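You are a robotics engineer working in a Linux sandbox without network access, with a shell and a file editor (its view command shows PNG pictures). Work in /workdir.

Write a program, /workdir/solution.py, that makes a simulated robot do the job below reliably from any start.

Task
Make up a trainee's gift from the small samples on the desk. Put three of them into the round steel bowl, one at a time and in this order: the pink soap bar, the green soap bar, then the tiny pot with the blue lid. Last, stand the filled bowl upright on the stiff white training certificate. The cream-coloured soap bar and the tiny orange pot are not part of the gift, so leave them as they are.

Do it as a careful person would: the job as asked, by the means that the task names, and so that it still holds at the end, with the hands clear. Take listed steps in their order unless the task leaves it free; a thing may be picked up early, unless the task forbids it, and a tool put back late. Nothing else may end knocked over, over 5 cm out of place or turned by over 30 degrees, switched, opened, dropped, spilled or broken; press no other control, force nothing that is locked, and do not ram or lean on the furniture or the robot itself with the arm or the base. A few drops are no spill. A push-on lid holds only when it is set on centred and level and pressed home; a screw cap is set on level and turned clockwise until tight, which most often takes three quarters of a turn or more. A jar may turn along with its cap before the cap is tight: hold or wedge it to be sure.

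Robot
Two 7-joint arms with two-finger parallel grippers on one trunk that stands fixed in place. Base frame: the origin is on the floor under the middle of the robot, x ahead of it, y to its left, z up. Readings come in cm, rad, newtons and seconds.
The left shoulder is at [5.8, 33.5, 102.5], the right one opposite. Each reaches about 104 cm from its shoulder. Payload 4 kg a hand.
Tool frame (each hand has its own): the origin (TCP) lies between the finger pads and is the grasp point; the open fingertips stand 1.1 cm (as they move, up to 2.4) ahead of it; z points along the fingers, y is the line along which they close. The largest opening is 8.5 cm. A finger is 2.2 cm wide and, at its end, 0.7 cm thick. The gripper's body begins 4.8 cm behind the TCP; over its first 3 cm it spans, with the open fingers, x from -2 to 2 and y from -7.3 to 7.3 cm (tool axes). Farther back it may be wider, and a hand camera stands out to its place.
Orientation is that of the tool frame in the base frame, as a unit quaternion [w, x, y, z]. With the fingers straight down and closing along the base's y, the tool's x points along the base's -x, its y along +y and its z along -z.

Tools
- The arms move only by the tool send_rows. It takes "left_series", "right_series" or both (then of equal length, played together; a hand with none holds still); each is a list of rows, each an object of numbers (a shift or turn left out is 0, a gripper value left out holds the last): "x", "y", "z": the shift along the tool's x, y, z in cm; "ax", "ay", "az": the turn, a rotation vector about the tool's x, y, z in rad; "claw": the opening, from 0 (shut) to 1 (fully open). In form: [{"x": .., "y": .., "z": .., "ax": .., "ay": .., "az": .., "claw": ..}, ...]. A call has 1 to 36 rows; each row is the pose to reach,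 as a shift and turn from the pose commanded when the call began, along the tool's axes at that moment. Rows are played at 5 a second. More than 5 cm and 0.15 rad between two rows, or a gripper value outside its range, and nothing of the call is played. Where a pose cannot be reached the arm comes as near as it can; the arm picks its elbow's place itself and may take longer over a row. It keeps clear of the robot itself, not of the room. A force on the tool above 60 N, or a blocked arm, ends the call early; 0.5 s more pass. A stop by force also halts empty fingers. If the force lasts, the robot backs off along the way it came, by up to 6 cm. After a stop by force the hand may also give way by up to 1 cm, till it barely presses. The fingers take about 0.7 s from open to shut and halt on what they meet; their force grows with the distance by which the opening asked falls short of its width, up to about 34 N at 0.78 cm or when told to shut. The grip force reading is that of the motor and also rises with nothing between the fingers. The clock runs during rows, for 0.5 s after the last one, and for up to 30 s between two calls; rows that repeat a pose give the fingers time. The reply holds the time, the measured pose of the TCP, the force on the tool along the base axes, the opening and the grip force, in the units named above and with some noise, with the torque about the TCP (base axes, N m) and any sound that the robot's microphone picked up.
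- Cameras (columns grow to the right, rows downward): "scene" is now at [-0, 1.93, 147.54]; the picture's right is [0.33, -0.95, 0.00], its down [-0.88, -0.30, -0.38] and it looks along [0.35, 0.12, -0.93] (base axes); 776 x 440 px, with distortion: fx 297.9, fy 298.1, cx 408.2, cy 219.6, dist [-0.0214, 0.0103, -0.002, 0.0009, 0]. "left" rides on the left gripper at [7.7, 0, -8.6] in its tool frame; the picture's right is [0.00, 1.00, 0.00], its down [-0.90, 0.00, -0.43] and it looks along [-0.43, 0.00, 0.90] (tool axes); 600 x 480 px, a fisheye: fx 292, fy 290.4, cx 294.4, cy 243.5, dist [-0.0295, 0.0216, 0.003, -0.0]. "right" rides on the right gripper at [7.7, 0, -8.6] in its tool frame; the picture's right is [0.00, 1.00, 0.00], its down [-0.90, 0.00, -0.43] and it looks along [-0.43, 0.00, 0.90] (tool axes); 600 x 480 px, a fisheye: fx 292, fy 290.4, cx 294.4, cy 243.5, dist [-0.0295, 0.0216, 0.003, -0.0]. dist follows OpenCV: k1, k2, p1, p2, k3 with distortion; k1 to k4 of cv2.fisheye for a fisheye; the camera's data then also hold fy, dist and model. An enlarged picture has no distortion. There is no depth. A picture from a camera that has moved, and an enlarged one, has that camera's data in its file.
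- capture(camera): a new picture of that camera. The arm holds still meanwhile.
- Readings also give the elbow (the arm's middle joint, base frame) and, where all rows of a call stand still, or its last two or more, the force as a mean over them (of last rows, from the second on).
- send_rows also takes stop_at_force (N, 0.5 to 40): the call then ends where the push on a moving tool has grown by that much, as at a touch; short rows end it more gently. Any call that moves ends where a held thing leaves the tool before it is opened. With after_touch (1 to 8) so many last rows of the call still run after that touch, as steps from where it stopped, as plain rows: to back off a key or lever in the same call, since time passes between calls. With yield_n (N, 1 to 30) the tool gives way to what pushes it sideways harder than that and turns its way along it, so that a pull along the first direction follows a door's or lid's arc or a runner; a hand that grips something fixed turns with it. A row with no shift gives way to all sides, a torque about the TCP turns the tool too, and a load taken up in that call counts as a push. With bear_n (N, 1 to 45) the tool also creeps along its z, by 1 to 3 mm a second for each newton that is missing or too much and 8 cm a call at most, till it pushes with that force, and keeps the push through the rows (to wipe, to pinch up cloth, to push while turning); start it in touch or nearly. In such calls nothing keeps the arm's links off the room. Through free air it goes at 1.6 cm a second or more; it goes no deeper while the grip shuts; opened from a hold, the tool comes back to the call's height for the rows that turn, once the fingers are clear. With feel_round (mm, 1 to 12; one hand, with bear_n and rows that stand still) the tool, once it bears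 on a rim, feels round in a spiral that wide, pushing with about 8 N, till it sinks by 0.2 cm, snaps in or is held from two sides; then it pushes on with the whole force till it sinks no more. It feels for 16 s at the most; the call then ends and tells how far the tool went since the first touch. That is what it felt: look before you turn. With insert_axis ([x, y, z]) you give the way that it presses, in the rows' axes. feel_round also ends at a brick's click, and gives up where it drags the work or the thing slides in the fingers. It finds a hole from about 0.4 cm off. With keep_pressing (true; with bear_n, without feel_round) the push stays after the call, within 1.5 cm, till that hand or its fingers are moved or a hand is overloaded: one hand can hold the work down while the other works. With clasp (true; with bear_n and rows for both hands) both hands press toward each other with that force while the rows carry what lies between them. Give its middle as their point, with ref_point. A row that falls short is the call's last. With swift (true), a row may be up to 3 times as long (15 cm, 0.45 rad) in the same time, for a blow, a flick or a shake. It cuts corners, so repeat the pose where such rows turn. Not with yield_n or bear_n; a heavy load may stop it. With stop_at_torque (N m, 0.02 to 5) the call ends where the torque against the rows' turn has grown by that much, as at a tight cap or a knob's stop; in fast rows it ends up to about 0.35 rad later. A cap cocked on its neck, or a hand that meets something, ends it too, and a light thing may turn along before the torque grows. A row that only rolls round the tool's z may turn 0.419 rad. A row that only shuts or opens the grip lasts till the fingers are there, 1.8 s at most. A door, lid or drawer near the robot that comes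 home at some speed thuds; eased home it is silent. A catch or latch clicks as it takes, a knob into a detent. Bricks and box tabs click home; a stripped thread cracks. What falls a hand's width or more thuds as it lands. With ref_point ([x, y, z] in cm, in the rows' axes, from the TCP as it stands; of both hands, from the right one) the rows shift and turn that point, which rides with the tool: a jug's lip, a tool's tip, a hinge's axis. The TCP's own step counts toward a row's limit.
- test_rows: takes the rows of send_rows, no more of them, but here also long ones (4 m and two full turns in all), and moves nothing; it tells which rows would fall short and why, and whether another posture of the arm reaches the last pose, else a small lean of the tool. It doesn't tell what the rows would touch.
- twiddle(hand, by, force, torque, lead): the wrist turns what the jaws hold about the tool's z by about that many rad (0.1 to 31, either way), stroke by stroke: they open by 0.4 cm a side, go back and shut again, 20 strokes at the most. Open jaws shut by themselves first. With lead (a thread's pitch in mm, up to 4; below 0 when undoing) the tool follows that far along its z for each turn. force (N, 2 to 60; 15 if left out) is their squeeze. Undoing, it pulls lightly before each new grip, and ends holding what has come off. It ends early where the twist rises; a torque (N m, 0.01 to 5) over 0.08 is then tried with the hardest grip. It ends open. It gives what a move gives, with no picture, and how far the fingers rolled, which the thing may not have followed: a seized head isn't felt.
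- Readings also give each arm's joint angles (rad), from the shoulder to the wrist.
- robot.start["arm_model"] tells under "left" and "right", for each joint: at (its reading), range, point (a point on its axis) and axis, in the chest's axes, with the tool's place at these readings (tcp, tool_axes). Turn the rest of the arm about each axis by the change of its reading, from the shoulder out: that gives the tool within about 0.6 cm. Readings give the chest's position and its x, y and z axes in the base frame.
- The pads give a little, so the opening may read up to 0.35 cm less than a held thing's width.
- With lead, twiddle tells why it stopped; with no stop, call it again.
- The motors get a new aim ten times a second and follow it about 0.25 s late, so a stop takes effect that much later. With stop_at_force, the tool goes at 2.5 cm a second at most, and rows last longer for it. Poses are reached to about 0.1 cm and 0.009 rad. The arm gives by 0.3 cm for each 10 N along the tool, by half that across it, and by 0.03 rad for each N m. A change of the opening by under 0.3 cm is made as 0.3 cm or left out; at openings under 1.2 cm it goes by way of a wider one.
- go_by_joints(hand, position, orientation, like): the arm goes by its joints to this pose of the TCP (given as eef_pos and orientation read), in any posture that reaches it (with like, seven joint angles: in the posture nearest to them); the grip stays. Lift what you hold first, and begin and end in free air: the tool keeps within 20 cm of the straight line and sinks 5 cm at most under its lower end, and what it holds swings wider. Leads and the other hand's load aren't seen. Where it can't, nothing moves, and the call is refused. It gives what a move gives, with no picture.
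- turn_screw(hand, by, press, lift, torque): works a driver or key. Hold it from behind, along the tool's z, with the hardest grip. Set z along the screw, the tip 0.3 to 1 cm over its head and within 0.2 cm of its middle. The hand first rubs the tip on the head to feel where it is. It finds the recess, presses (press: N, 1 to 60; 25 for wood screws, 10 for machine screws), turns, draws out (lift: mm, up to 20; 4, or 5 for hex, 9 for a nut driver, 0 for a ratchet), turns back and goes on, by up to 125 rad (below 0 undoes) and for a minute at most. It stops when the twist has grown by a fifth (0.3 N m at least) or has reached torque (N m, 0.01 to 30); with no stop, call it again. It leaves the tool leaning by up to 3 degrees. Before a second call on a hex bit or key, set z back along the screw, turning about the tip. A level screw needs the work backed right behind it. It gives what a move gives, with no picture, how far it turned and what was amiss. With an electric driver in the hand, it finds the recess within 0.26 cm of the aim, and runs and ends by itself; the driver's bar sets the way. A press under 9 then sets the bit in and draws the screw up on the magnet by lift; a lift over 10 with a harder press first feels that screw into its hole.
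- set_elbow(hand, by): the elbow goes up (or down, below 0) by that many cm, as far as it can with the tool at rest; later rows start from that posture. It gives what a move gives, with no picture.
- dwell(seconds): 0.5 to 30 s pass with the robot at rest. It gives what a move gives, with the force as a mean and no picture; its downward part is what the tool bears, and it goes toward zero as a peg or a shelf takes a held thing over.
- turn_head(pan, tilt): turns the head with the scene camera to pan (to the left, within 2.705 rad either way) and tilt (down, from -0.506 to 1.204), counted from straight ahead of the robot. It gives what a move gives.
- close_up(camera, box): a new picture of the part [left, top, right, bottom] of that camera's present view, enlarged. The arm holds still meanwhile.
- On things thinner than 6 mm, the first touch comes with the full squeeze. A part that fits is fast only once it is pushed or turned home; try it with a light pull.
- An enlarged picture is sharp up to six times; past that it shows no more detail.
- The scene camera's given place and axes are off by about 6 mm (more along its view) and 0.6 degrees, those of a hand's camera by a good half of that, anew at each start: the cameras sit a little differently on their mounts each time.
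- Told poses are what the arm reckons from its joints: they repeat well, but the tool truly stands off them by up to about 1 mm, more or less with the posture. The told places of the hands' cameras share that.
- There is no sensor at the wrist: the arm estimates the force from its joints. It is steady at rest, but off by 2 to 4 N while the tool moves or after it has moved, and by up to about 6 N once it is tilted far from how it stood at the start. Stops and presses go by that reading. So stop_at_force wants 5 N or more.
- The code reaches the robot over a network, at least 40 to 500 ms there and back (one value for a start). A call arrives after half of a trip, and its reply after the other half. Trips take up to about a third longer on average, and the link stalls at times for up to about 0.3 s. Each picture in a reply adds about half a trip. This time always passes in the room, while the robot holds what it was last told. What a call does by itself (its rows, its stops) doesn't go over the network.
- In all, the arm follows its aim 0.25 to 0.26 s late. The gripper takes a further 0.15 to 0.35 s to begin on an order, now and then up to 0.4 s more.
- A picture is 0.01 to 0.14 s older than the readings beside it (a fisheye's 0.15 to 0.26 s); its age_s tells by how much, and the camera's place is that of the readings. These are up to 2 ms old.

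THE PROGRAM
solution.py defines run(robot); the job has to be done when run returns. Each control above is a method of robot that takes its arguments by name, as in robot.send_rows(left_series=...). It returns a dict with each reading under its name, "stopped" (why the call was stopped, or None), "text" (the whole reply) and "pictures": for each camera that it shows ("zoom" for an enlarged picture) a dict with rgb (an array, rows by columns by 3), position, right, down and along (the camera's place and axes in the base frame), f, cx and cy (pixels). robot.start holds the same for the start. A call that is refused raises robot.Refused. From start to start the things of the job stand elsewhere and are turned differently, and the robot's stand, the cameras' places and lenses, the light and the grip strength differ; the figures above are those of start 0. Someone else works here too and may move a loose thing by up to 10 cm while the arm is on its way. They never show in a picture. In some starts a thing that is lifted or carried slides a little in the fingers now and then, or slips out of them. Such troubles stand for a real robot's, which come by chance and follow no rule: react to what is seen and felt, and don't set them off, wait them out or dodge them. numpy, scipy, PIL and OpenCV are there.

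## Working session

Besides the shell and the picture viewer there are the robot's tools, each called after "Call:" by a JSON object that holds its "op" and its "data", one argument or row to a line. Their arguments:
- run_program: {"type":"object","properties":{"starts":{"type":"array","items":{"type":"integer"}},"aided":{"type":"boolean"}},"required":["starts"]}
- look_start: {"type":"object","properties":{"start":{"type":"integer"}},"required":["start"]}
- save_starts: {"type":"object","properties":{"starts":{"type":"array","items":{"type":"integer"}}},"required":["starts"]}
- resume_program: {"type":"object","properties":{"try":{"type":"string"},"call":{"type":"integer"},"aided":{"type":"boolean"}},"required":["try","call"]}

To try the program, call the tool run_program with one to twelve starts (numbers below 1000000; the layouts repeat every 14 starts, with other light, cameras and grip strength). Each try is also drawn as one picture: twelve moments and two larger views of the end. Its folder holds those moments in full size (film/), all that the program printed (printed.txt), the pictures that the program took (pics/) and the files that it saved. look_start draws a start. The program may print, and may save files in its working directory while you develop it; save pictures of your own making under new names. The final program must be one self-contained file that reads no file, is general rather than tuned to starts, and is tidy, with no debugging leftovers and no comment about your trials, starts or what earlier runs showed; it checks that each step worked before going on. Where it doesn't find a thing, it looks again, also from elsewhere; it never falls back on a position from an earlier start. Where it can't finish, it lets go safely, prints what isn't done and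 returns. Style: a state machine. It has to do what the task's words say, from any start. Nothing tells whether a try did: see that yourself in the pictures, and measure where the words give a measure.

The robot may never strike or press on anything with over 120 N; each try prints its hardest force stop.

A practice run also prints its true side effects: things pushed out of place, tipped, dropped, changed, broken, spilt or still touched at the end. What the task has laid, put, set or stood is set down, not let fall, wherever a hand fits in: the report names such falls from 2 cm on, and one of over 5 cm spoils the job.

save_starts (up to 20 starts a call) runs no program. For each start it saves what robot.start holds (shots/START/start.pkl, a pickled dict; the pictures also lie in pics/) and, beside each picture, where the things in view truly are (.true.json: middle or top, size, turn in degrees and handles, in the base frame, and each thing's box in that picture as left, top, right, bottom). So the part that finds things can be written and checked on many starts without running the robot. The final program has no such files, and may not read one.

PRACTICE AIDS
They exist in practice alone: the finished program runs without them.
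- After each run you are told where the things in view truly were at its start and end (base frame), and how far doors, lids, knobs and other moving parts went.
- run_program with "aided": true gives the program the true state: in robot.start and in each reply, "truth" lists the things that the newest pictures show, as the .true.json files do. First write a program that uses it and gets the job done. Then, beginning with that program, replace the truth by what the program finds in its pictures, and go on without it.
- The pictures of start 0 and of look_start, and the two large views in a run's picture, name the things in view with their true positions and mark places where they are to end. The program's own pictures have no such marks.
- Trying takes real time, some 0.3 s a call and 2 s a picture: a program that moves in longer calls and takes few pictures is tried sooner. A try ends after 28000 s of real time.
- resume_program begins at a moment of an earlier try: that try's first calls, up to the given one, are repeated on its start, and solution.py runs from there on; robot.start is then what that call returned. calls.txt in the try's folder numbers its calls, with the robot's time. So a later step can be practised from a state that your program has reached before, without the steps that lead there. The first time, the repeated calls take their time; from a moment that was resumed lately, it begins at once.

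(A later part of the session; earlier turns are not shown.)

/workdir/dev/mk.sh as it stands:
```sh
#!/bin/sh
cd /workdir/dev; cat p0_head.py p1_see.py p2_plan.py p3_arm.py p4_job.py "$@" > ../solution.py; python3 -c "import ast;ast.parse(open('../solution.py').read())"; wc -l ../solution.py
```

```bash
cd /workdir/dev; cat p1_see.py
```

```text
# ---------------------------------------------------------------- seeing

# Colours are logarithmic and relative to white paper. Pallor runs from green over cream to pink.
LIGHT, WARMTH, TINT, PALLOR = range(4)
COLOUR_AXES = np.array([[0.33, 0.34, 0.33], [0.5, 0.5, -1.0], [0.75, -1.25, 0.5], [0.84, -1.16, 0.32]], np.float32)
CLIPPED_LEVEL = 251
PALE_LEVEL = 150
WORK_AREA = ((12.0, 92.0), (-36.0, 68.0))
CELL = 0.4
EDGE_INSET = 0.08
LONGEST_SHOVE = 15.0


def fits(colours, bounds):
    return np.all([(low < colours[..., channel]) & (colours[..., channel] < high)
                   for channel, (low, high) in bounds.items()], axis=0)


@dataclass(frozen=True)
class Look:
    """How a thing shows in a picture."""
    band: tuple                 # heights over its foot between which its outline is taken
    step: tuple                 # the step in light, warmth or tint that counts as an edge
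    bounds: dict                # channel: the range of its own colour
    least_seen: float = 0.65    # share of its outline that has to show


def bar(name, size=BAR_SIZE):
    bounds = {LIGHT: (-0.6, 0.3), WARMTH: (0.04, 0.24), **BAR_HUES[name]}
    return Thing(name, size, 0.7, Look((0.3, size[2] - 0.3), (0.15, 0.06, 0.025), bounds))


BAR_HUES = {PINK: {TINT: (0.018, 0.14), PALLOR: (0.028, 0.17)},
            CREAM: {TINT: (-0.07, 0.0), PALLOR: (-0.028, 0.028)},
            GREEN: {TINT: (-0.2, -0.036), PALLOR: (-0.17, -0.028)}}
GREY = {LIGHT: (-1.4, 0.3), WARMTH: (-0.3, 0.2), TINT: (-0.06, 0.06)}
WHITE = {LIGHT: (-0.8, 0.3), WARMTH: (-0.3, 0.09), TINT: (-0.04, 0.04)}
DESKTOP = {LIGHT: (-1.1, 0.3), WARMTH: (-0.3, 0.35), TINT: (-0.06, 0.045)}
BLUISH = {LIGHT: (-1.55, 0.1), WARMTH: (-1.3, -0.06), TINT: (-0.05, 0.4)}
REDDISH = {LIGHT: (-0.9, 0.0), WARMTH: (0.12, 1.0), TINT: (0.05, 0.3)}
MODELS = {thing.name: thing for thing in (
    Thing(BOWL, BOWL_SIZE, 9.0, Look((7.5, 7.5), (0.08, 0.06, 0.2), GREY, 0.58)),
    bar(PINK),
    bar(GREEN),
    Thing(BLUE, POT_SIZE, 1.95, Look((1.8, 2.8), (0.5, 0.08, 0.1), BLUISH)),
    bar(CREAM),
    Thing(ORANGE, POT_SIZE, 1.95, Look((1.8, 2.8), (0.5, 0.15, 0.05), REDDISH)),
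    Thing(CARD, CARD_SIZE, 0.1, Look((0.5, 0.5), (0.05, 0.04, 0.2), WHITE, 0.33)),
)}
# After a fall, a bar may also stand on its edge, and the pot may lie on its side or on its lid.
TOPPLED = {
    PINK: [bar(PINK, (7.6, 2.4, 5.2))],
    GREEN: [bar(GREEN, (7.6, 2.4, 5.2))],
    BLUE: [Thing(BLUE, POT_SIZE, 1.95, Look((0.0, 2.8), (0.06, 0.05, 0.2), WHITE)),
           *(LyingPot(BLUE, (3.9, 4.6, 3.9), 0.3, Look((1.95, 3.0), (1.0, 0.16, 0.2), BLUISH), yaw=yaw)
             for yaw in (0, np.pi))],
}


def log_levels(picture):
    """A picture's logarithmic red, green and blue, and where it is too bright and pale to show its colour."""
    rgb = cv2.GaussianBlur(picture["rgb"].astype(np.float32), (0, 0), 0.8)
    clipped = (rgb.max(axis=2) > CLIPPED_LEVEL) & (rgb.min(axis=2) > PALE_LEVEL)
    return np.log(rgb + 12), cv2.dilate(clipped.astype(np.uint8), np.ones((3, 3))) > 0


def colour_cast(picture):
    """The colour of the palest parts of a picture that are not clipped."""
    levels, clipped = log_levels(picture)
    levels = levels[~clipped]
    paleness = levels.min(axis=1)
    white = np.median(levels[paleness >= np.percentile(paleness, 97)], axis=0)
    return white - white.min()


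class View:
    """A picture of the hand camera; `mount` corrects its told place and axes, `cast` its colours."""
    most_slant = 1.15

    def __init__(self, picture, mount, cast):
        self.lens = picture
        told = np.column_stack([picture["right"], picture["down"], picture["along"]])
        self.position = picture["position"] + told @ mount[:3]
        self.axes = told @ Rotation.from_rotvec(mount[3:]).as_matrix()
        levels, clipped = log_levels(picture)
        white = np.float32(np.percentile(levels.min(axis=2), 90) + cast)
        self.colours = (levels - white) @ COLOUR_AXES.T
        self.blurred = cv2.GaussianBlur(self.colours, (0, 0), 1.5)
        self.clipped = clipped.astype(np.uint8)
        self.clear = np.zeros_like(self.clipped)
        cv2.circle(self.clear, (round(picture["cx"]), round(picture["cy"])), round(1.06 * picture["f"]), 1, -1)
        self.clear[[0, -1]] = self.clear[:, [0, -1]] = 0
        self.bowl = None

    def pixels(self, points):
        x, y, z = np.moveaxis((points - self.position) @ self.axes, -1, 0)
        aside = np.hypot(x, y) + 1e-9
        angle = np.arctan2(aside, z)
        scale = angle * np.polyval([*self.lens["dist"][::-1], 1], angle ** 2) / aside
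        return np.stack([self.lens["f"] * x * scale + self.lens["cx"],
                         self.lens["fy"] * y * scale + self.lens["cy"]], axis=-1).astype(np.float32)

    def hide(self, points, margin):
        """Leave out the part of the picture that a convex body covers, and some pixels more."""
        hull = cv2.convexHull(self.pixels(points).clip(-2000, 2000).astype(np.int32))
        cv2.fillConvexPoly(self.clear, hull, 0)
        cv2.polylines(self.clear, [hull], True, 0, 2 * margin)

    def behind_bowl(self, points):
        at_rim = project(self.position, points, self.bowl.top)
        low, high = ((ends - self.bowl.foot) @ [1, 1j, 0] for ends in (points, at_rim))
        nearest = low + (high - low) * np.clip((low / (low - high + 1e-9)).real, 0, 1)
        within = np.maximum(np.abs(low), np.abs(high)) < BOWL_WALL_RADIUS
        within &= points[..., 2] > DESK_Z + 1.0
        return (np.abs(nearest) < BOWL_WALL_RADIUS + 0.5) & ~within

    def sample(self, points, blurred=False):
        """Colours at a 2-d array of points, and which of them are in clear view."""
        pixels = self.pixels(points)
        colours = cv2.remap(self.blurred if blurred else self.colours, pixels, None, cv2.INTER_LINEAR)
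        clear = cv2.remap(self.clear, pixels, None, cv2.INTER_NEAREST) > 0
        return colours, clear if self.bowl is None else clear & ~self.behind_bowl(points)

    def is_clipped(self, points):
        return cv2.remap(self.clipped, self.pixels(points), None, cv2.INTER_NEAREST) > 0

    def silhouette(self, thing, count=96):
        """The thing's outline as the camera sees it, cast on the level of its top, with normals."""
        ring = resample(thing.contour(self.position), count)
        normals = np.cross(np.c_[np.roll(ring, -1, axis=0) - np.roll(ring, 1, axis=0), np.zeros(count)], UP)
        normals /= np.linalg.norm(normals, axis=1, keepdims=True)
        return np.c_[ring, np.full(count, thing.top)] - EDGE_INSET * normals, normals


class HeadView(View):
    """An enlarged picture of the head's camera. It has no distortion."""
    most_slant = 1.25

    def pixels(self, points):
        rays = (points - self.position) @ self.axes
        return np.float32(self.lens["f"] * rays[..., :2] / rays[..., 2:] + [self.lens["cx"], self.lens["cy"]])


@dataclass(frozen=True)
class Sighting:
    thing: Thing
    in_view: float      # share of its outline that is in clear view
    support: float      # share of that which shows as an edge
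    sharpness: float    # the mean strength of the edge there
    contrast: float     # share of that beyond which lies another colour
    backdrop: float     # share of that beyond which lies paper or desk
    colour: np.ndarray


def edge_strength(view, look, ring, normals, offsets):
    """How clear an edge lies at each offset along each normal, from 0 to 1; NaN where hidden."""
    spread = 1.6 * np.linalg.norm(ring - view.position, axis=1)[:, None] / view.lens["f"]
    along = np.cross(normals, UP)[:, None]
    step, clear = 0, True
    for side, slide in product((-1, 1), (-1, 0, 1)):
        points = ring[:, None] + (offsets + side * spread)[..., None] * normals[:, None]
        colours, seen = view.sample(points + 1.5 * slide * spread[..., None] * along)
        step, clear = step + side * colours[..., :PALLOR] / 3, clear & seen
    step = np.linalg.norm(step / look.step, axis=-1)
    return np.where(clear, step / (step + 1), np.nan)


def fit_outline(view, thing, reach=1.2, free_height=False):
    """Shift and turn a thing, by up to about `reach`, until its outline lies on the picture's edges."""
    strides = np.arange(-4, 5)
    trials = np.array(list(product(strides, strides, [0] if thing.is_round else strides,
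                                   strides[2:-2] if free_height else [0])))
    trials = trials[np.argsort(np.abs(trials).sum(axis=1), kind="stable")]
    for stride in np.geomspace(reach / 4, 0.025, 4):
        ring, normals = view.silhouette(thing)
        spokes = ring - thing.crown
        radius = np.linalg.norm(spokes, axis=1).mean()
        effects = np.c_[normals[:, :2], np.cross(spokes, normals)[:, 2] / radius,
                        (spokes * normals).sum(axis=1) / radius]
        strength = edge_strength(view, thing.look, ring, normals, np.arange(-28, 29) * stride / 2)
        strength = cv2.blur(np.nan_to_num(strength, nan=0.25), (3 if stride > 0.1 else 1, 1))
        columns = np.rint(2 * trials @ effects.T).astype(int).clip(-28, 28) + 28
        x, y, turn, growth = trials[strength[np.arange(len(ring)), columns].sum(axis=1).argmax()] * stride
        crown = view.position + (thing.crown + [x, y, 0] - view.position) / (1 + growth / radius)
        thing = replace(thing, foot=crown - thing.size[2] * UP, yaw=thing.yaw + turn / radius)
    return thing


def own_colour(view, points):
    """The colour of a surface. Its hue is read where it is not clipped, and is plain white if there is no such part."""
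    colours, clear = view.sample(points)
    if clear.sum() < 100:
        return np.zeros(4)
    unclipped = colours[clear & ~view.is_clipped(points)]
    colour = np.median(unclipped, axis=0) if len(unclipped) > 100 else np.zeros(4)
    # Clipping only takes from light and warmth, so what the whole surface shows of them is the least it has.
    colour[:TINT] = np.maximum(colour, np.median(colours[clear], axis=0))[:TINT]
    return colour


def sight(view, thing, reach=1.2, free_height=False):
    """Fit a thing to the picture near its given pose, and tell how well the picture bears it out."""
    thing = fit_outline(view, thing, reach, free_height)
    ring, normals = view.silhouette(thing)
    strength = edge_strength(view, thing.look, ring, normals, np.array([-0.12, 0, 0.12])).max(axis=1)
    visible = np.isfinite(strength)
    middle = ring.mean(axis=0)
    colour = own_colour(view, middle + np.sqrt(np.linspace(0, 1, 30))[:, None, None] * (ring - 0.3 * normals - middle))
    outside = (ring + 1.2 * normals)[None]
    around = view.sample(outside, blurred=True)[0][0] * ~view.is_clipped(outside).T
    difference = np.linalg.norm((colour - around)[:, WARMTH:PALLOR] / thing.look.step[WARMTH:], axis=1)
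    marks = np.array([strength > 0.42, strength, difference > 0.8, fits(around, DESKTOP)])
    support, sharpness, contrast, backdrop = marks[:, visible].sum(axis=1) / max(visible.sum(), 1)
    return Sighting(thing, visible.mean(), support, sharpness, contrast, backdrop, colour)


def printed_share(view, thing):
    """The share of a thing's top that bears fine print."""
    x, y = 0.4 * np.array(thing.size[:2])
    face = np.moveaxis(np.mgrid[-x:x:100j, -y:y:68j, 0:1], 0, -1)[:, :, 0]
    colours, clear = view.sample(face @ turn_z(thing.yaw).T + thing.crown)
    kernel = np.ones((11, 11), np.uint8)
    dark = cv2.morphologyEx(cv2.GaussianBlur(colours[..., LIGHT], (0, 0), 0.7), cv2.MORPH_BLACKHAT, kernel)
    return ((dark > 0.06) & (cv2.erode(clear.astype(np.uint8), kernel) > 0)).mean()


def rough_places(view, shape, count=9):
    """Places in the work area where edges run as the thing's outline does, around its colour."""
    look = shape.look
    (x0, x1), (y0, y1) = WORK_AREA
    grid = np.moveaxis(np.mgrid[x0:x1:CELL, y0:y1:CELL, 0:1], 0, -1)[:, :, 0] + shape.foot
    raised = grid + np.mean(look.band) * UP
    colours, clear = view.sample(raised, blurred=True)
    steps = [1.5 * np.gradient(colours[..., :PALLOR] / np.float32(look.step), axis=axis) for axis in (0, 1)]
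    doubled = ((steps[0] + 1j * steps[1]) ** 2).sum(axis=-1)
    doubled *= cv2.erode(clear.astype(np.uint8), np.ones((3, 3))) / (np.abs(doubled) + 0.5)
    layers = [cv2.GaussianBlur(part.astype(np.float32), (0, 0), 0.8) for part in (doubled.real, doubled.imag)]
    half = int(np.hypot(*shape.size[:2]) / 2 / CELL) + 2
    yaws = shape.yaw + np.linspace(0, np.pi, 1 if shape.is_round else max(int(2 * shape.size[0]), 12), False)
    scores = []
    for yaw in yaws:
        ring = resample(replace(shape, yaw=yaw).contour(1e4 * UP), 240) @ [1, 1j]
        along = np.roll(ring, -1) - np.roll(ring, 1)
        pattern = np.zeros((2 * half + 1, 2 * half + 1), complex)
        cells = tuple(np.rint(part / CELL).astype(int) + half for part in (ring.real, ring.imag))
        np.add.at(pattern, cells, -(along / np.abs(along)) ** 2 / len(ring))
        scores.append(sum(cv2.filter2D(layer, -1, part, borderType=cv2.BORDER_CONSTANT)
                          for layer, part in zip(layers, (pattern.real, pattern.imag))))
    core = (int(0.8 * min(shape.size[:2]) / CELL) | 1,) * 2
    coloured = cv2.blur(np.float32((fits(colours, look.bounds) | view.is_clipped(raised)) & clear), core)
    score = np.max(scores, axis=0) * (coloured >= 0.25 * cv2.blur(np.float32(clear), core))
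    for _ in range(count):
        cell = np.unravel_index(score.argmax(), score.shape)
        if score[cell] < 0.12:
            return
        yield replace(shape, foot=grid[cell], yaw=yaws[np.argmax([layer[cell] for layer in scores])])
        score[np.linalg.norm(grid - grid[cell], axis=-1) < 0.6 * shape.size[1]] = 0


def resting_poses(view, rough, others):
    """The thing slid along the camera's ray onto each surface that could bear it there."""
    height = np.mean(rough.look.band) * UP
    bearers = [other for other in others.values()
               if rough.name in SAMPLES or (rough.name, other.name) == (BOWL, CARD)]
    for bearer in (None, *bearers):
        level = DESK_Z if bearer is None else bearer.bearing_level
        foot = project(view.position, rough.foot + height, level + height[2]) - height
        covers = [other for other in bearers if other.name in (BOWL, CARD) and other.gap(foot) < 0]
        if (bearer is None or bearer.gap(foot) < 0) and all(cover.bearing_level <= level for cover in covers):
            yield replace(rough, foot=foot)


def is_whole(view, sighting):
    """Whether enough of a thing shows, and steeply enough, to tell its place."""
    thing = sighting.thing
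    slant = np.linalg.norm((thing.crown - view.position)[:2]) / (view.position[2] - thing.top)
    return sighting.in_view * sighting.support > thing.look.least_seen and slant < view.most_slant


def is_card_covered(things):
    return BOWL in things and CARD in things and things[BOWL].gap(things[CARD].foot) < 3


def is_telling(view, sighting, known):
    """Whether a sighting can only be of the thing that was looked for."""
    thing = sighting.thing
    if not fits(sighting.colour, thing.look.bounds):
        return False
    if thing.name == BOWL:
        return sighting.support > 0.88
    if thing.foot[2] < DESK_Z + 0.3 and sighting.backdrop < 0.6:
        return False
    if thing.name in SAMPLES:
        if sighting.contrast > 0.95 and sighting.colour[LIGHT] > -0.2:
            return sighting.support > 0.72  # a bar that is as light as the paper has faint edges
        return sighting.support > (0.86 if sighting.contrast > 0.65 else 0.95)
    if sighting.support < 0.88:
        return False
    if is_card_covered(known) and is_card_covered({**known, CARD: thing}):
        return True
    # Only its whole outline or its print tells the certificate from blank paper of much the same size.
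    return (sighting.in_view * sighting.support > 0.95
            or sighting.in_view > 0.6 and 0.004 < printed_share(view, thing) < 0.12)


def is_another_bar(sighting):
    name = sighting.thing.name
    return name in BARS and any(fits(sighting.colour, MODELS[other].look.bounds) for other in BARS if other != name)


def locate(view, shapes, known, lost=False):
    """Where the picture shows a thing in one of its shapes, or None.

    It is tried where it was last seen, then near there; one that is lost or new may be anywhere.
    """
    name, sightings = shapes[0].name, []
    again = sight(view, known[name]) if name in known else None
    if again is not None and again.support > 0.75 and not is_another_bar(again):
        if again.support > 0.93 and again.in_view > 0.4:
            return again.thing if is_whole(view, again) else None
        sightings.append(again)
    others = {other: thing for other, thing in known.items() if other != name}
    for shape in shapes:
        for rough in rough_places(view, shape):
            if lost or name not in known or apart(rough, known[name]) < LONGEST_SHOVE:
                trials = [sight(view, thing) for thing in resting_poses(view, rough, others)]
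                sightings += [sighting for sighting in trials if is_telling(view, sighting, known)]
    sightings = [sighting for sighting in sightings if is_whole(view, sighting)]
    return max(sightings, key=lambda found: found.support + found.sharpness).thing if sightings else None


def hangs_well(view, bowl):
    """Whether a lifted bowl is plainly seen where the grip should hold it, but for a slight sag."""
    found = sight(view, replace(bowl, foot=bowl.foot - 0.7 * UP), free_height=True)
    return found.support > 0.72 and bowl.foot[2] - found.thing.foot[2] < 2.0


def fit_mount(looks):
    """The correction of the camera's place and axes that makes pairs of (view, thing seen) agree."""
    tracks = defaultdict(list)
    for view, thing in looks:
        sighting = sight(view, thing, free_height=True)
        if sighting.support > 0.9 and is_whole(view, sighting):
            ray = (sighting.thing.crown - view.position) @ view.axes
            tracks[thing.name].append((view, ray, thing.top))

    def scatter(track, mount):
        spots = []
        for view, ray, level in track:
            origin = view.position + view.axes @ mount[:3]
            ray = view.axes @ Rotation.from_rotvec(mount[3:]).apply(ray)
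            spots.append((origin + ray * (level - origin[2]) / ray[2])[:2])
        return (spots - np.mean(spots, axis=0)).ravel()

    unmoved = [track for track in tracks.values() if np.abs(scatter(track, np.zeros(6))).max() < 2.0]

    def misfit(mount):
        return np.concatenate([scatter(track, mount) / 0.06 for track in unmoved] + [mount / MOUNT_ERROR])

    return least_squares(misfit, np.zeros(6), loss="soft_l1", x_scale=MOUNT_ERROR).x
```

```bash
cd /workdir/dev; cat p2_plan.py p3_arm.py
```

```text
# ---------------------------------------------------------------- planning

TIPS = ((0, 0), (0.2, 0), (-0.2, 0), (0.38, 0), (-0.38, 0), (0, 0.2), (0, -0.2))


@dataclass(frozen=True)
class Grip:
    """A tool pose, the opening to have there, and the width that the fingers hold."""
    place: np.ndarray
    attitude: np.ndarray
    opening: float
    width: float


def plan_look(spot, distance, swing):
    """A tool pose from which the camera looks down on a spot, leaning outward if it must, or None."""
    for lean in np.arange(0, -0.8, -0.1):
        attitude = np.array([bearing(spot) + swing, lean * np.sin(swing), lean * np.cos(swing)])
        place = spot - tool_axes(attitude) @ (CAMERA_PLACE + distance * np.array([-0.1, 0, 1]))
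        if reachable(place, attitude):
            return place, attitude
    return None


def plan_pick(thing, obstacles, shunned):
    """The most comfortable grip from above that is in reach and clear of the obstacles."""
    outward = bearing(thing.foot)
    easy_lean = -0.3 if thing.is_round else 0.0
    best, best_score = None, -np.inf
    for (yaw, width), spare in product(thing.sides(), (3.2, 2.0, 1.0)):
        yaw = outward + wrap(yaw - outward)
        opening = min(width + spare, FULL_OPENING)
        attitudes = np.array(list(product([yaw], np.linspace(-0.3, 0.3, 7), np.linspace(-0.6, 0.6, 9))))
        axes = tool_axes(attitudes)
        pad = np.array([0, 0, fingertip_lead(width) - 0.8])
        places = thing.foot + max(thing.size[2] - 1.4, 1.4) * UP - axes @ pad
        hand = places[:, None] + hand_points(opening) @ axes.transpose(0, 2, 1)
        lift = np.maximum(thing.foot[2] + 0.3 - hand[..., 2].min(axis=1), 0)
        places += lift[:, None] * UP
        room = clearance(hand + lift[:, None, None] * UP, obstacles)
        score = (2 * np.minimum(np.minimum(room, (opening - width) / 2), 1.0) + 0.1 * np.minimum(room, 2.5)
                 + 0.05 * (opening - width) - 0.5 * width - 4 * np.abs(attitudes[:, 1])
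                 - np.abs(attitudes[:, 2] - easy_lean) - 0.15 * abs(yaw - outward))
        score -= sum(abs(wrap(yaw - other)) < 0.4 for other in shunned)
        usable = (room > 0) & reachable(places, attitudes) & reachable(places + 10 * UP, attitudes)
        score[~usable] = -np.inf
        pick = np.argmax(score)
        if score[pick] > best_score:
            best, best_score = Grip(places[pick], attitudes[pick], opening, width), score[pick]
    return best


def centred(thing, grip):
    """A sample as the closing fingers push it: midway between them and square to them."""
    if thing.name == BOWL:
        return thing
    across = turn_z(grip.attitude[0])[:, 1]
    middle = grip.place + tool_axes(grip.attitude)[:, 2] * (fingertip_lead(grip.width) - 0.8)
    return replace(thing, foot=thing.foot + across * ((middle - thing.foot) @ across),
                   yaw=thing.yaw + wrap(grip.attitude[0] - thing.yaw, np.pi / 2))


def room_left(bowl, contents, shape, feet, yaws):
    """Radius of the widest free spot on the bowl's floor, for each place of one more thing."""
    grid = np.mgrid[-7:7.1:0.5, -7:7.1:0.5].reshape(2, -1).T
    free = BOWL_INSIDE_RADIUS - np.linalg.norm(grid, axis=1)
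    grid = grid + bowl.foot[:2]
    for other in contents:
        free = np.minimum(free, other.gap(grid))
    grid, free = grid[free > 1.5], free[free > 1.5]
    if not len(grid):
        return np.zeros(len(feet))
    local = (grid - feet[:, None, :2]) @ turn_z(yaws)[:, :2, :2]
    return np.minimum(free, replace(shape, foot=np.zeros(3), yaw=0.0).gap(local)).max(axis=1)


def plan_release(thing, grip, bowl, contents, more_to_come):
    """Where to set the gripped thing down in the bowl: on the floor, else on what lies there.

    The hand is wider than the bowl allows near its wall, so it may tip the thing a little:
    one edge then touches down, and the thing settles flat as the fingers open.
    Returns the tool pose and where the thing comes to lie.
    """
    opening = min(grip.width + 1.0, FULL_OPENING)
    unturn = turn_z(-grip.attitude[0])
    body = np.vstack([thing.outline(0, 20), thing.outline(thing.size[2], 10)])
    body = (body - grip.place) @ unturn.T @ tool_axes([0, 0, grip.attitude[2]])
    foot = unturn @ (thing.foot - grip.place)
    lying = (thing.outline(0, 20) - thing.foot) @ unturn.T
    spots = np.mgrid[-6.3:6.4:0.3, -6.3:6.4:0.3, 0:1].reshape(3, -1).T
    yaws = bearing(bowl.foot) + np.arange(-12, 13) * np.pi / 18
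    origin = bowl.foot * [1, 1, 0]
    tips = [(tilt, lean) for tilt, lean in TIPS if abs(tilt) < 0.45 * np.arctan(grip.width / thing.size[2])]

    for support in [bowl] + sorted(contents, key=lambda other: -other.top):
        level = support.bearing_level
        best, best_score = None, -np.inf
        for tilt, lean in tips:
            axes = tool_axes([0, tilt, grip.attitude[2] + lean])
            tipped = body @ axes.T
            place = -tipped[:20].mean(axis=0) * [1, 1, 0] + (level - tipped[:, 2].min()) * UP
            points = np.vstack([tipped + place, hand_points(opening) @ axes.T + place, lying + level * UP])
            shifted = spots[:, None] + points
            wall = clearance(shifted + origin, [Wall(bowl)])
            shifted, wall, fitting = shifted[wall > 0.2], wall[wall > 0.2], spots[wall > 0.2]
            for yaw in yaws if len(wall) else ():
                turn = turn_z(yaw).T
                attitude = np.array([yaw, tilt, grip.attitude[2] + lean])
                places, feet = (fitting + place) @ turn + origin, fitting @ turn + origin + level * UP
                others = [other for other in contents if other.top > level + 0.2]
                room = np.minimum(wall, clearance(shifted @ turn + origin, others))
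                usable = (room > 0.2) & reachable(places, attitude) & reachable(places + 10 * UP, attitude)
                if support is not bowl:
                    usable &= support.gap(feet) < -min(support.size[:2]) / 4
                if not usable.any():
                    continue
                places, feet, room = places[usable], feet[usable], room[usable]
                heading = thing.yaw - grip.attitude[0] + yaw
                score = (4 * np.minimum(room, 0.6) + 0.1 * np.minimum(room, 1.5)
                         - 0.5 * abs(tilt) - 1.0 * abs(lean) - 0.03 * abs(yaw - grip.attitude[0]))
                if more_to_come:
                    score += room_left(bowl, contents, thing, feet, np.full(len(feet), heading))
                pick = np.argmax(score)
                if score[pick] > best_score:
                    best_score = score[pick]
                    best = (Grip(places[pick], attitude, opening, grip.width),
                            replace(thing, foot=feet[pick], yaw=heading))
        if best is not None:
            return best
    return None


def plan_rim_grip(bowl, card, obstacles, shunned):
    """A grip on the bowl's wall that is in reach both where it stands and on the card."""
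    best, best_score = None, -np.inf
    for heading, hand, lean in product(np.arange(0, 2 * np.pi, np.pi / 12), (-1, 1), (0, -0.25, 0.25)):
        spoke = BOWL_WALL_RADIUS * np.array([np.cos(heading), np.sin(heading), 0])
        spoke += (BOWL_SIZE[2] - 1.0) * UP
        attitude = np.array([wrap(heading + hand * np.pi / 2), 0, lean])
        grip = Grip(bowl.foot + spoke, attitude, 3.6, 0.45)
        if not all(reachable(foot + spoke + rise * UP, attitude)
                   for foot in (bowl.foot, card.crown) for rise in (0, 10)):
            continue
        room = clearance(grip.place + hand_points(grip.opening) @ tool_axes(attitude).T, obstacles)
        score = min(room, 1.5) + np.sin(heading) - 0.3 * abs(attitude[0]) - 2 * abs(lean)
        score -= sum(abs(wrap(attitude[0] - other)) < 0.4 for other in shunned)
        if room > 0.2 and score > best_score:
            best, best_score = grip, score
    return best


# ---------------------------------------------------------------- the arm

class Trouble(Exception):
    """A step did not work out."""


class Arm:
    """Straight moves of one hand between (place, attitude) poses."""

    def __init__(self, robot, side):
        self.robot, self.side = robot, side
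        self.reading = robot.start
        self.attitude = np.zeros(3)
        self.note(robot.start)

    def read(self, name):
        return self.reading[f"{self.side}_{name}"]

    @property
    def place(self):
        return np.array(self.read("eef_pos"))

    @property
    def axes(self):
        return Rotation.from_quat(np.roll(self.read("orientation"), -1)).as_matrix()

    @property
    def width(self):
        return self.read("grip_width")

    def note(self, reading):
        """Take in a reading; the yaw is counted on without wrapping, as the wrist turns."""
        self.reading = reading
        attitude = Rotation.from_matrix(self.axes @ FINGERS_DOWN).as_euler("ZXY")
        attitude[0] = self.attitude[0] + wrap(attitude[0] - self.attitude[0])
        self.attitude = attitude

    def play(self, rows, **options):
        self.note(self.robot.send_rows(**{f"{self.side}_series": rows}, **options))
        return self.reading["stopped"]

    def move(self, place, attitude=None, opening=None, speed=3.0, touch=None):
        """Go to a pose, at about `speed` cm a row. Returns why the move was stopped, if it was."""
        start = np.r_[self.place, self.attitude]
        way = np.r_[place, self.attitude if attitude is None else attitude] - start
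        count = int(np.ceil(max(np.linalg.norm(way[:3]) / speed, np.linalg.norm(way[3:]) / 0.11, 1)))
        shares = np.linspace(0, 1, count + 1)[1:]
        if touch is None:
            shares -= 0.25 * np.sin(2 * np.pi * shares) / (2 * np.pi)
        poses = start + np.outer(np.r_[shares, 1.0], way)
        options = {} if touch is None else {"stop_at_force": touch}
        for part in np.array_split(poses, -(-len(poses) // 24)):
            shifts = (part[:, :3] - self.place) @ self.axes
            turns = Rotation.from_matrix(self.axes.T @ tool_axes(part[:, 3:])).as_rotvec()
            rows = [dict(zip(("x", "y", "z", "ax", "ay", "az"), map(float, row))) for row in np.c_[shifts, turns]]
            if opening is not None:
                rows[0]["claw"] = opening / FULL_OPENING
            stopped = self.play(rows, **options)
            if stopped:
                return stopped
            if np.linalg.norm(self.place - part[-1, :3]) > 1.0:
                return "the arm fell short"
        return None

    def take_posture(self, place, joints):
        """Go to a place with the fingers straight down, in the posture nearest to the given one."""
        orientation = np.roll(Rotation.from_matrix(FINGERS_DOWN).as_quat(), 1)
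        reading = self.robot.go_by_joints(hand=self.side, position=list(map(float, place)),
                                          orientation=orientation.tolist(), like=list(joints))
        self.attitude = np.zeros(3)
        self.note(reading)

    def set_opening(self, opening):
        self.play([{"claw": opening / FULL_OPENING}] * 3)
```

```bash
cd /workdir/dev; cat p4_job.py
```

```text
# ---------------------------------------------------------------- the job

HOME = np.array([57.0, 16.0, 108.0])
HOME_JOINTS = (0.25, 0.4, 0.0, 1.25, 0.0, 1.5, -0.3)
PARKING = np.array([36.0, -42.0, 114.0])
SEARCH_SPOTS = ((62, 16), (36, 10), (62, -10), (62, 42), (38, 38), (76, 0), (76, 30))
SEARCH_MANNERS = ((38, 0.0), (28, 1.2), (28, -1.2))  # (distance, swing), taken in turn
HEAD_AIM = {"pan": 0.28, "tilt": 0.98}
HEAD_BOX = [194, 100, 622, 340]
SAFE_Z = 87.0
HOVER = 10.0
BOWL_HEADROOM = 4.3
LEG = 3.0
MOST_TROUBLES = 8


class Job:
    """The state machine. A state is a method that returns the next state, or raises Trouble."""

    def __init__(self, robot):
        self.robot = robot
        self.arm = Arm(robot, "left")
        self.mount = np.zeros(6)
        self.casts = []                     # the colour cast of each picture
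        self.things = {}                    # where each thing was last seen or put
        self.seen = []                      # names of the things in the newest picture
        self.unseen = set()                 # names of those that a search did not find again
        self.lost = set()                   # names of those that may be far from their last place
        self.doubted = {}                   # places that a look from close by did not bear out
        self.target = None                  # name of the thing to move
        self.grip = None                    # how it is taken up
        self.held = None                    # the thing in the fingers, as it lay at that grip
        self.carry_z = None                 # the height of the hand that carries it
        self.release = self.landing = None  # how it is set down, and where it then lies
        self.placed = set()
        self.fallen = set()
        self.shunned = defaultdict(list)    # yaws of grips that did not work
        self.troubles = Counter()
        self.resume = self.prepare

    def run(self):
        state = self.prepare
        while state is not None:
            try:
                state = state()
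            except (Trouble, self.robot.Refused) as trouble:
                print(f"{state.__name__}: {trouble}")
                self.troubles[self.target] += 1
                if state == self.give_up:
                    return
                state = self.recover if self.troubles[self.target] <= MOST_TROUBLES else self.give_up

    # states

    def prepare(self):
        """Park the right arm out of the way and bring the left one over the desk."""
        right, mirror = Arm(self.robot, "right"), [1, -1, 1]
        right.set_opening(FULL_OPENING)
        swing = bearing(right.place * mirror) - bearing(PARKING * mirror)
        stopped = right.move(PARKING, right.attitude + [swing, 0, 0])
        if stopped and right.place[1] > -25:
            raise Trouble(f"the right arm is in the way: {stopped}")
        self.arm.take_posture(HOME, HOME_JOINTS)
        self.resume = self.calibrate
        return self.calibrate

    def calibrate(self):
        """See the same things from three sides, which tells how the camera sits on its mount."""
        looks = self.look()
        if BOWL not in self.things:
            self.find(BOWL)
        for swing in (1.4, -1.4):
            looks += self.look_at(self.things[BOWL].crown, 22, swing)
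        self.mount = fit_mount(looks)
        self.look()
        missing = [name for name in MODELS if name not in self.things]
        if missing:
            self.look_with_head(missing)
        self.resume = self.review
        return self.review

    def review(self):
        """Check how the last step came out, and choose the next thing to move."""
        self.find(BOWL)
        if self.target in GIFT and self.target not in self.seen and not self.search(self.target):
            self.unseen.add(self.target)
        for name in GIFT:
            if not self.is_in_bowl(name):
                self.placed.discard(name)
            if name not in self.placed:
                self.target = name
                if not self.is_in_bowl(name) or self.can_set_anew():
                    return self.approach
                self.placed.add(name)
        self.target = BOWL
        if not self.search(CARD):
            if not self.may_be_hidden(CARD):
                raise Trouble(f"the {CARD} is nowhere to be seen")
            self.unseen.add(CARD)
        if BOWL in self.placed and self.bowl_offset() < 2.0:
            return self.finish
        return self.approach

    def approach(self):
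        """Hover over the target until it is seen to lie where the grip was planned."""
        if self.target not in self.things:
            self.find(self.target)
        for _ in range(4):
            expected = self.things[self.target]
            self.hover()
            self.look()
            if self.target not in self.seen:
                self.find(self.target)
            if apart(expected, self.things[self.target]) < 0.7:
                self.hover()
                return self.grasp
        raise Trouble(f"the {self.target} does not stay in one place")

    def grasp(self):
        """Go down round the target, make sure that it is there, and shut the fingers on it."""
        grip = self.grip
        self.shunned[self.target].append(grip.attitude[0])
        self.go(grip.place, grip.attitude, speed=0.6, touch=8)
        if not self.has_stayed(self.target):
            raise Trouble(f"the {self.target} is not between the fingers")
        self.arm.set_opening(0)
        if not -0.34 < self.arm.width - grip.width < 0.3 + 1.5 * abs(grip.attitude[1]):
            raise Trouble(f"the fingers have not caught the {self.target} well")
        self.shunned[self.target].pop()
        self.held = centred(self.things[self.target], grip)
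        return self.carry_bowl if self.target == BOWL else self.carry_sample

    def carry_sample(self):
        """Bring the sample over a free spot in the bowl, and make sure that the bowl is still there."""
        self.carry_z = self.grip.place[2] + HOVER + 0.5
        self.go([*self.grip.place[:2], self.carry_z], speed=2.0)
        for _ in range(4):
            contents = [other for other in self.contents() if other.name != self.target]
            plan = plan_release(self.held, self.grip, self.things[BOWL], contents, self.target != GIFT[-1])
            if plan is None:
                raise Trouble(f"there is no room for the {self.target} in the bowl")
            self.release, self.landing = plan
            self.go(self.release.place + (HOVER - 0.5) * UP, self.release.attitude, speed=2.5)
            if self.has_stayed(BOWL):
                return self.set_down
            self.find(BOWL)
        raise Trouble(f"the {BOWL} does not stay in one place")

    def carry_bowl(self):
        """Bring the bowl low over the certificate's middle, and see after each short leg how it hangs.

        A bowl that has slid in the fingers would drag things along, so the place to put it back moves with it.
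        """
        self.landing = replace(self.held, foot=self.things[CARD].crown)
        self.release = replace(self.grip, place=self.grip.place + self.landing.foot - self.held.foot)
        way = np.linspace(self.held.foot, self.landing.foot, int(apart(self.held, self.landing) / LEG) + 2)
        loose = [other for other in self.things.values() if other.name in SAMPLES and not self.is_in_bowl(other.name)]
        passed = [[other.top for other in loose if other.gap(foot) < BOWL_SIZE[0] / 2 + 0.5] for foot in way]
        highest = max(sum(passed, [self.things[CARD].top]))
        self.carry_z = self.grip.place[2] - self.held.foot[2] + highest + BOWL_HEADROOM
        for foot, beneath in zip(way, passed):
            place = self.grip.place + foot - self.held.foot
            self.go([*place[:2], self.carry_z], speed=1.0)
            if not beneath:
                self.held, self.grip = replace(self.held, foot=foot), replace(self.grip, place=place)
            if not hangs_well(self.take_view(), replace(self.held, foot=foot + (self.carry_z - place[2]) * UP)):
                raise Trouble(f"the {BOWL} does not hang well in the fingers")
        return self.set_down

    def set_down(self):
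        """Lower the held thing until it rests at the planned height, then let go and rise."""
        if not self.lower(self.release):
            raise Trouble(f"the {self.target} does not come to rest at the planned height")
        self.let_go(self.release.opening, self.landing)
        self.placed.add(self.target)
        return self.review

    def recover(self):
        """Put back what is held, clear the desk and start the step anew, at times with a fresh search."""
        self.put_back()
        if self.target in GIFT and self.troubles[self.target] % 4 == 0:
            self.things.pop(self.target, None)
        self.arm.take_posture(HOME, HOME_JOINTS)
        return self.resume

    def finish(self):
        self.go(HOME, np.zeros(3))
        print("The gift is made up and stands on the certificate.")
        for name in sorted(self.unseen):
            print(f"Not confirmed: the {name} could not be seen at its place.")

    def give_up(self):
        undone = [f"the {name} is not in the bowl" for name in GIFT if not self.is_in_bowl(name)]
        print("Not done: " + "; ".join(undone + [f"the bowl is not known to stand on the {CARD}"]) + ".")
        self.put_back()
        self.go(HOME, np.zeros(3))

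    # what is where

    def is_in_bowl(self, name):
        return name in self.things and BOWL in self.things and self.things[BOWL].gap(self.things[name].foot) < 0

    def contents(self):
        return [self.things[name] for name in SAMPLES if self.is_in_bowl(name)]

    def may_be_hidden(self, name):
        """Whether the bowl may hide a thing: a sample that was set into it, or the certificate beneath it."""
        return is_card_covered(self.things) if name == CARD else name in GIFT and name in self.placed

    def bowl_offset(self):
        return np.linalg.norm((self.things[BOWL].foot - self.things[CARD].foot)[:2])

    def note(self, thing):
        """Record where a thing is; what lies in the bowl moves with the bowl."""
        if thing.name == BOWL:
            for other in self.contents():
                self.things[other.name] = replace(other, foot=other.foot + thing.foot - self.things[BOWL].foot)
        self.things[thing.name] = thing

    # looking

    def take_view(self):
        """A new picture, without the parts that the hand and its load cover."""
        picture = self.robot.capture(camera="left")["pictures"]["left"]
        self.casts.append(colour_cast(picture))
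        view = View(picture, self.mount, np.median(self.casts, axis=0))
        parts = list(zip(hand_parts(self.arm.width), (6, 6, 1)))
        if self.held is not None and self.target != BOWL:
            load = np.vstack([self.held.outline(-1.0), self.held.outline(self.held.size[2] + 0.5)])
            parts.append(((load - self.grip.place) @ tool_axes(self.grip.attitude), 9))
        for part, margin in parts:
            view.hide(self.arm.place + part @ self.arm.axes.T, margin)
        return view

    def look(self):
        """Take a picture and note where it shows things. Returns pairs of (view, thing seen)."""
        view = self.take_view()
        self.survey(view, [name for name in MODELS if self.held is None or name != self.target])
        return [(view, self.things[name]) for name in self.seen]

    def look_with_head(self, names):
        """Look with the head's camera, which may show what is washed out for the hand's.

        Its told place is too rough, so it is corrected by where the bowl is known to stand.
        """
        self.rise()
        self.go(HOME, np.zeros(3))
        self.robot.turn_head(**HEAD_AIM)
        picture = self.robot.close_up(camera="scene", box=HEAD_BOX)["pictures"]["zoom"]
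        view = HeadView(picture, np.zeros(6), colour_cast(picture))
        bowl = sight(view, self.things[BOWL], reach=2.5)
        view.position += self.things[BOWL].foot - bowl.thing.foot
        self.survey(view, names if bowl.support > 0.8 else [])

    def survey(self, view, names):
        """Note where a view shows these things; no two samples are taken to lie in one place."""
        self.seen = []
        for name in names:
            view.bowl = None if name == BOWL else self.things.get(BOWL)
            toppled = TOPPLED.get(name, []) if name in self.fallen else []
            thing = locate(view, [MODELS[name], *toppled], self.things, name in self.lost)
            if thing is None:
                continue
            doubles = [other.name for other in self.things.values() if other.name != name
                       and {name, other.name} <= set(SAMPLES) and apart(thing, other) < 2.0]
            if not any(double in self.seen for double in doubles):
                for double in doubles:
                    del self.things[double]
                self.note(thing)
                self.seen.append(name)
                self.unseen.discard(name)
                self.lost.discard(name)
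        view.bowl = None

    def look_at(self, spot, distance, swing=0.0):
        self.rise()
        pose = plan_look(spot, distance, swing)
        if pose is not None:
            self.go(*pose, opening=FULL_OPENING if self.held is None else None)
        return self.look()

    def looks_for(self, name):
        """Look by turns from over a thing's last place and round about, with the head, then all over the desk."""
        if name in self.things:
            spot, distance = self.things[name].crown, 36 if name == CARD else 26
            yield self.look_at(spot, distance)
            yield self.look_at(spot, distance + 8, 1.3)
            for heading in (2.1, 0, -2.1):
                yield self.look_at(spot + turn_z(heading) @ [10, 0, 0], distance + 4)
        if not self.may_be_hidden(name):
            self.lost.add(name)
        if name != BOWL:
            yield self.look_with_head([name])
        manner = SEARCH_MANNERS[self.troubles[self.target] % len(SEARCH_MANNERS)]
        for x, y in SEARCH_SPOTS:
            yield self.look_at(np.array([x, y, DESK_Z]), *manner)

    def search(self, name):
        return any(name in self.seen for _ in self.looks_for(name))

    def find(self, name):
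        if not self.search(name):
            raise Trouble(f"the {name} is nowhere to be seen")

    def has_stayed(self, name):
        """Check from close by that a thing is at its place, unless it was found there after a like doubt."""
        thing, doubted = self.things[name], self.doubted.pop(name, None)
        if doubted is not None and apart(thing, doubted) < 0.7:
            return True
        view = self.take_view()
        view.bowl = None if name == BOWL else self.things[BOWL]
        again = sight(view, thing, free_height=name == BOWL)
        if again.support > 0.65 and apart(again.thing, thing) < 0.7 and not is_another_bar(again):
            return True
        self.doubted[name] = thing
        return False

    # moving

    def go(self, place, attitude=None, opening=None, speed=3.0, touch=None):
        stopped = self.arm.move(place, attitude, opening, speed, touch)
        self.check_hold(stopped)
        if stopped:
            raise Trouble(stopped)

    def check_hold(self, stopped):
        """If the load has slipped out, it is taken to lie under the hand until it is seen."""
        if self.held is not None and (self.arm.width < self.grip.width / 4 or "left the tool" in str(stopped)):
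            foot = self.held.foot + self.arm.place - self.grip.place
            self.note(replace(self.held, foot=np.array([*foot[:2], DESK_Z])))
            self.held = None
            self.fallen.add(self.target)
            raise Trouble(f"the {self.target} has slipped out of the fingers")

    def rise(self):
        if self.arm.place[2] < SAFE_Z - 1:
            self.go([*self.arm.place[:2], max(SAFE_Z, self.arm.place[2] + 8)], speed=1.5)

    def plan_grip(self):
        thing, shunned = self.things[self.target], self.shunned[self.target]
        obstacles = [Wall(other) if other.name == BOWL and self.is_in_bowl(self.target) else other
                     for other in self.things.values() if other is not thing and other.top > thing.foot[2] + 0.6]
        if self.target == BOWL:
            return plan_rim_grip(thing, self.things[CARD], obstacles, shunned)
        return plan_pick(thing, obstacles, shunned)

    def can_set_anew(self):
        """Whether a sample that has slipped into the bowl can be taken up and set down properly."""
        return self.target in self.seen and self.troubles[self.target] <= 2 and self.plan_grip() is not None

    def hover(self):
        self.grip = self.plan_grip()
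        if self.grip is None:
            raise Trouble(f"there is no room for the hand at the {self.target}")
        self.go(self.grip.place + HOVER * UP, self.grip.attitude, self.grip.opening)

    def lower(self, grip):
        """Lower the held thing till it bears on something; an early touch has to come twice.

        Tells whether it does so with the hand as low as the grip, but for what the thing may have slid.
        """
        height = np.inf
        for _ in range(4):
            touched = self.arm.move(grip.place - 1.0 * UP, grip.attitude, speed=0.4, touch=6)
            self.check_hold(touched)
            before, height = height, self.arm.place[2] - grip.place[2]
            if height < 1.0 or height > before - 0.3:
                break
        return bool(touched) and height < (3.5 if self.target == BOWL else 2.0)

    def let_go(self, opening, lying):
        self.arm.set_opening(opening)
        self.held = None
        self.note(lying)
        self.rise()

    def put_back(self):
        """Empty the hand, setting its load down where it was taken up, and rise clear of the desk."""
        if self.held is None:
            if self.grip is not None and self.arm.width < self.grip.opening - 0.5:
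                self.arm.set_opening(self.grip.opening)
            self.rise()
            return
        self.go([*self.arm.place[:2], self.carry_z], speed=1.5)
        self.go([*self.grip.place[:2], self.carry_z], self.grip.attitude, speed=1.5)
        self.lower(self.grip)
        self.let_go(self.grip.opening, self.held)


def run(robot):
    Job(robot).run()
```

```bash
cd /workdir/dev; ./mk.sh p5_dev.py p6_glare.py; cat p6_glare.py; cat ends.py; ls /workdir
```

```text
1249 ../solution.py


# ---- development: wash out the hand's pictures, log the head's looks
GLARE = 335
hook(Job, 'look_with_head', lambda s, r, a, k: log('  HEAD', a[0], '->', *[d(s.things[n]) for n in s.seen]))
_run = run
def run(robot):
    capture, gain = robot.capture, []
    class Wrapped:
        def __getattr__(self, n): return getattr(robot, n)
        def capture(self, **k):
            r = capture(**k); p = r['pictures']['left']
            if not gain:
                level = np.percentile(p['rgb'][20:260, 100:500].min(2), 75)
                gain.append(1.0 if level > 252 else GLARE / level * 0.88); log('gain', gain)
            p['rgb'] = np.clip(p['rgb'] * gain[0], 0, 255).astype(np.uint8)
            return r
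    _run(Wrapped())
import sys,glob
from PIL import Image, ImageDraw
D=sorted(glob.glob(f'/workdir/runs/{sys.argv[1]}_*'),key=lambda d:int(d.split('start')[-1]))
W=Image.new('RGB',(4*400,3*290))
for i,d in enumerate(D):
    im=Image.open(sorted(glob.glob(d+'/film/*.png'))[-1]).convert('RGB').crop((110,20,540,332)).resize((400,290),Image.LANCZOS)
    ImageDraw.Draw(im).text((4,4),d.split('start')[-1],fill=(255,0,0)); W.paste(im,(i%4*400,i//4*290))
W.save('/workdir/tmp_end_film.png')
__pycache__
dev
m.png
m2.png
m_left0.png
m_left1.png
m_scene0.png
m_scene1.png
pics
runs
shots
solution.py
start0
tmp_a.png
tmp_early.png
tmp_end_film.png
tmp_end_hand.png
tmp_hang.png
tmp_odd.png
tmp_seq_a.png
tmp_seq_b.png
tmp_seq_c.png
tmp_seq_d.png
```

Call:
{"op": "run_program", "data": {
  "starts": [12,3]
}}

```text
start 12: the program ran to its end; ended at 285 s after 136 calls; force stops 0; side effects: none; picture: runs/034_start12/film.png
truly, at the start (base frame, cm): unstamped soap bar middle [54.6, -6.2, 76.2], turned -91.0 degrees; steel wash bowl middle [51.3, 16.0, 78.8], turned 92.0 degrees; unstamped soap bar middle [68.0, 4.0, 76.2], turned 90.0 degrees; sample pot middle [68.0, 14.0, 76.4], turned 90.0 degrees; certificate holder middle [30.2, 0.4, 75.2], turned 88.0 degrees; toner box lid middle [29.2, -29.8, 87.2], turned to 4.6 degrees (shut 0.0, open 130.0); large white wrapping sheet middle [62.2, 25.5, 75.0], its own corners [[76.6, -13.0, 75.0], [83.6, 60.6, 75.0], [47.8, 64.1, 75.1], [40.7, -9.6, 75.0]], 100% lying open; unstamped soap bar middle [57.0, 44.0, 76.2], turned 90.0 degrees; wrapping paper offcut middle [60.0, -21.2, 75.0], its own corners [[74.1, -31.1, 75.0], [75.8, -14.1, 75.0], [45.9, -11.3, 75.0], [44.3, -28.2, 75.0]], 100% lying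 open; sample pot middle [71.0, 26.0, 76.4], turned 90.0 degrees; toner box middle [28.8, -29.8, 80.6], turned 92.0 degrees; new toner cartridge middle [28.8, -29.8, 79.4], turned 92.0 degrees; green folder middle [36.2, 49.5, 75.5], its own corners [[43.9, 36.2, 75.3], [44.8, 62.2, 75.5], [28.4, 62.8, 75.5], [27.5, 36.8, 75.4]], 100% lying open; red board folder middle [36.6, 54.5, 75.2], turned 87.0 degrees
truly, at the end (base frame, cm): unstamped soap bar middle [34.0, 1.1, 77.6], turned -81.0 degrees; steel wash bowl middle [30.4, 0.3, 79.3], turned 94.0 degrees; unstamped soap bar middle [26.7, 0.7, 77.6], turned -170.0 degrees; sample pot middle [30.3, -5.4, 77.8], turned 14.0 degrees; certificate holder middle [30.2, 0.3, 75.2], turned 88.0 degrees; toner box lid middle [29.2, -29.8, 87.2], turned to 4.6 degrees (shut 0.0, open 130.0); large white wrapping sheet middle [62.2, 25.5, 75.0], its own corners [[76.6, -13.0, 75.0], [83.6, 60.6, 75.0], [47.8, 64.1, 75.1], [40.7, -9.6, 75.0]], 100% lying open; sample pot middle [71.0, 26.0, 76.4], turned 90.0 degrees; toner box middle [28.8, -29.8, 80.6], turned 92.0 degrees; new toner cartridge middle [28.8, -29.8, 79.4], turned 92.0 degrees; unstamped soap bar middle [57.0, 44.0, 76.2], turned 90.0 degrees
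truly, parts that move: toner box lid turns from 0 (shut) to 130 (open) degrees: 4.6 at the start, 4.6 to 4.6 on the way, 4.6 at the end
The gift is made up and stands on the certificate.

start 3: the program ran to its end; ended at 564 s after 254 calls; force stops 0; side effects: none; picture: runs/034_start3/film.png
truly, at the start (base frame, cm): unstamped soap bar middle [61.9, -1.7, 76.2], turned 177.0 degrees; steel wash bowl middle [60.0, 30.0, 78.8], turned 90.0 degrees; unstamped soap bar middle [73.0, 9.0, 76.2], turned 90.0 degrees; sample pot middle [73.0, 19.0, 76.4], turned 90.0 degrees; certificate holder middle [37.3, 16.4, 75.3], turned -81.0 degrees; toner box lid middle [34.2, -24.8, 87.2], turned to 4.6 degrees (shut 0.0, open 130.0); toner box middle [33.8, -24.8, 80.6], turned 92.0 degrees; new toner cartridge middle [33.8, -24.8, 79.4], turned 92.0 degrees; wrapping paper offcut middle [65.0, -16.2, 75.0], its own corners [[79.1, -26.1, 75.0], [80.7, -9.2, 75.0], [50.9, -6.3, 75.0], [49.3, -23.2, 75.0]], 100% lying open; green folder middle [41.2, 54.5, 75.5], its own corners [[48.9, 41.2, 75.3], [49.8, 67.2, 75.5], [33.5, 67.8, 75.5], [32.6, 41.8, 75.4]], 100% lying open; unstamped soap bar middle [62.0, 49.0, 76.2], turned 90.0 degrees
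truly, at the end (base frame, cm): unstamped soap bar middle [50.5, 27.1, 77.4], turned 163.0 degrees; steel wash bowl middle [49.3, 23.6, 79.1], turned 96.0 degrees; unstamped soap bar middle [49.6, 19.8, 77.4], turned 73.0 degrees; sample pot middle [55.3, 21.6, 77.4], turned 87.0 degrees; certificate holder middle [37.1, 16.3, 75.3], turned -82.0 degrees; toner box lid middle [34.2, -24.8, 87.2], turned to 4.6 degrees (shut 0.0, open 130.0); large white wrapping sheet middle [67.1, 30.3, 75.0], its own corners [[81.2, -8.3, 75.0], [88.8, 65.2, 75.0], [53.1, 69.0, 75.1], [45.4, -4.6, 75.0]], 100% lying open; toner box middle [33.8, -24.8, 80.6], turned 92.0 degrees; sample pot middle [75.9, 30.8, 76.4], turned 90.0 degrees
truly, parts that move: toner box lid turns from 0 (shut) to 130 (open) degrees: 4.6 at the start, 4.6 to 4.6 on the way, 4.6 at the end
carry_bowl: the steel bowl does not hang well in the fingers
carry_bowl: the steel bowl does not hang well in the fingers
carry_bowl: the steel bowl does not hang well in the fingers
carry_bowl: the steel bowl does not hang well in the fingers
carry_bowl: the steel bowl does not hang well in the fingers
carry_bowl: the steel bowl does not hang well in the fingers
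carry_bowl: the steel bowl does not hang well in the fingers
carry_bowl: the steel bowl does not hang well in the fingers
carry_bowl: the steel bowl does not hang well in the fingers
Not done: the bowl is not known to stand on the training certificate.
```

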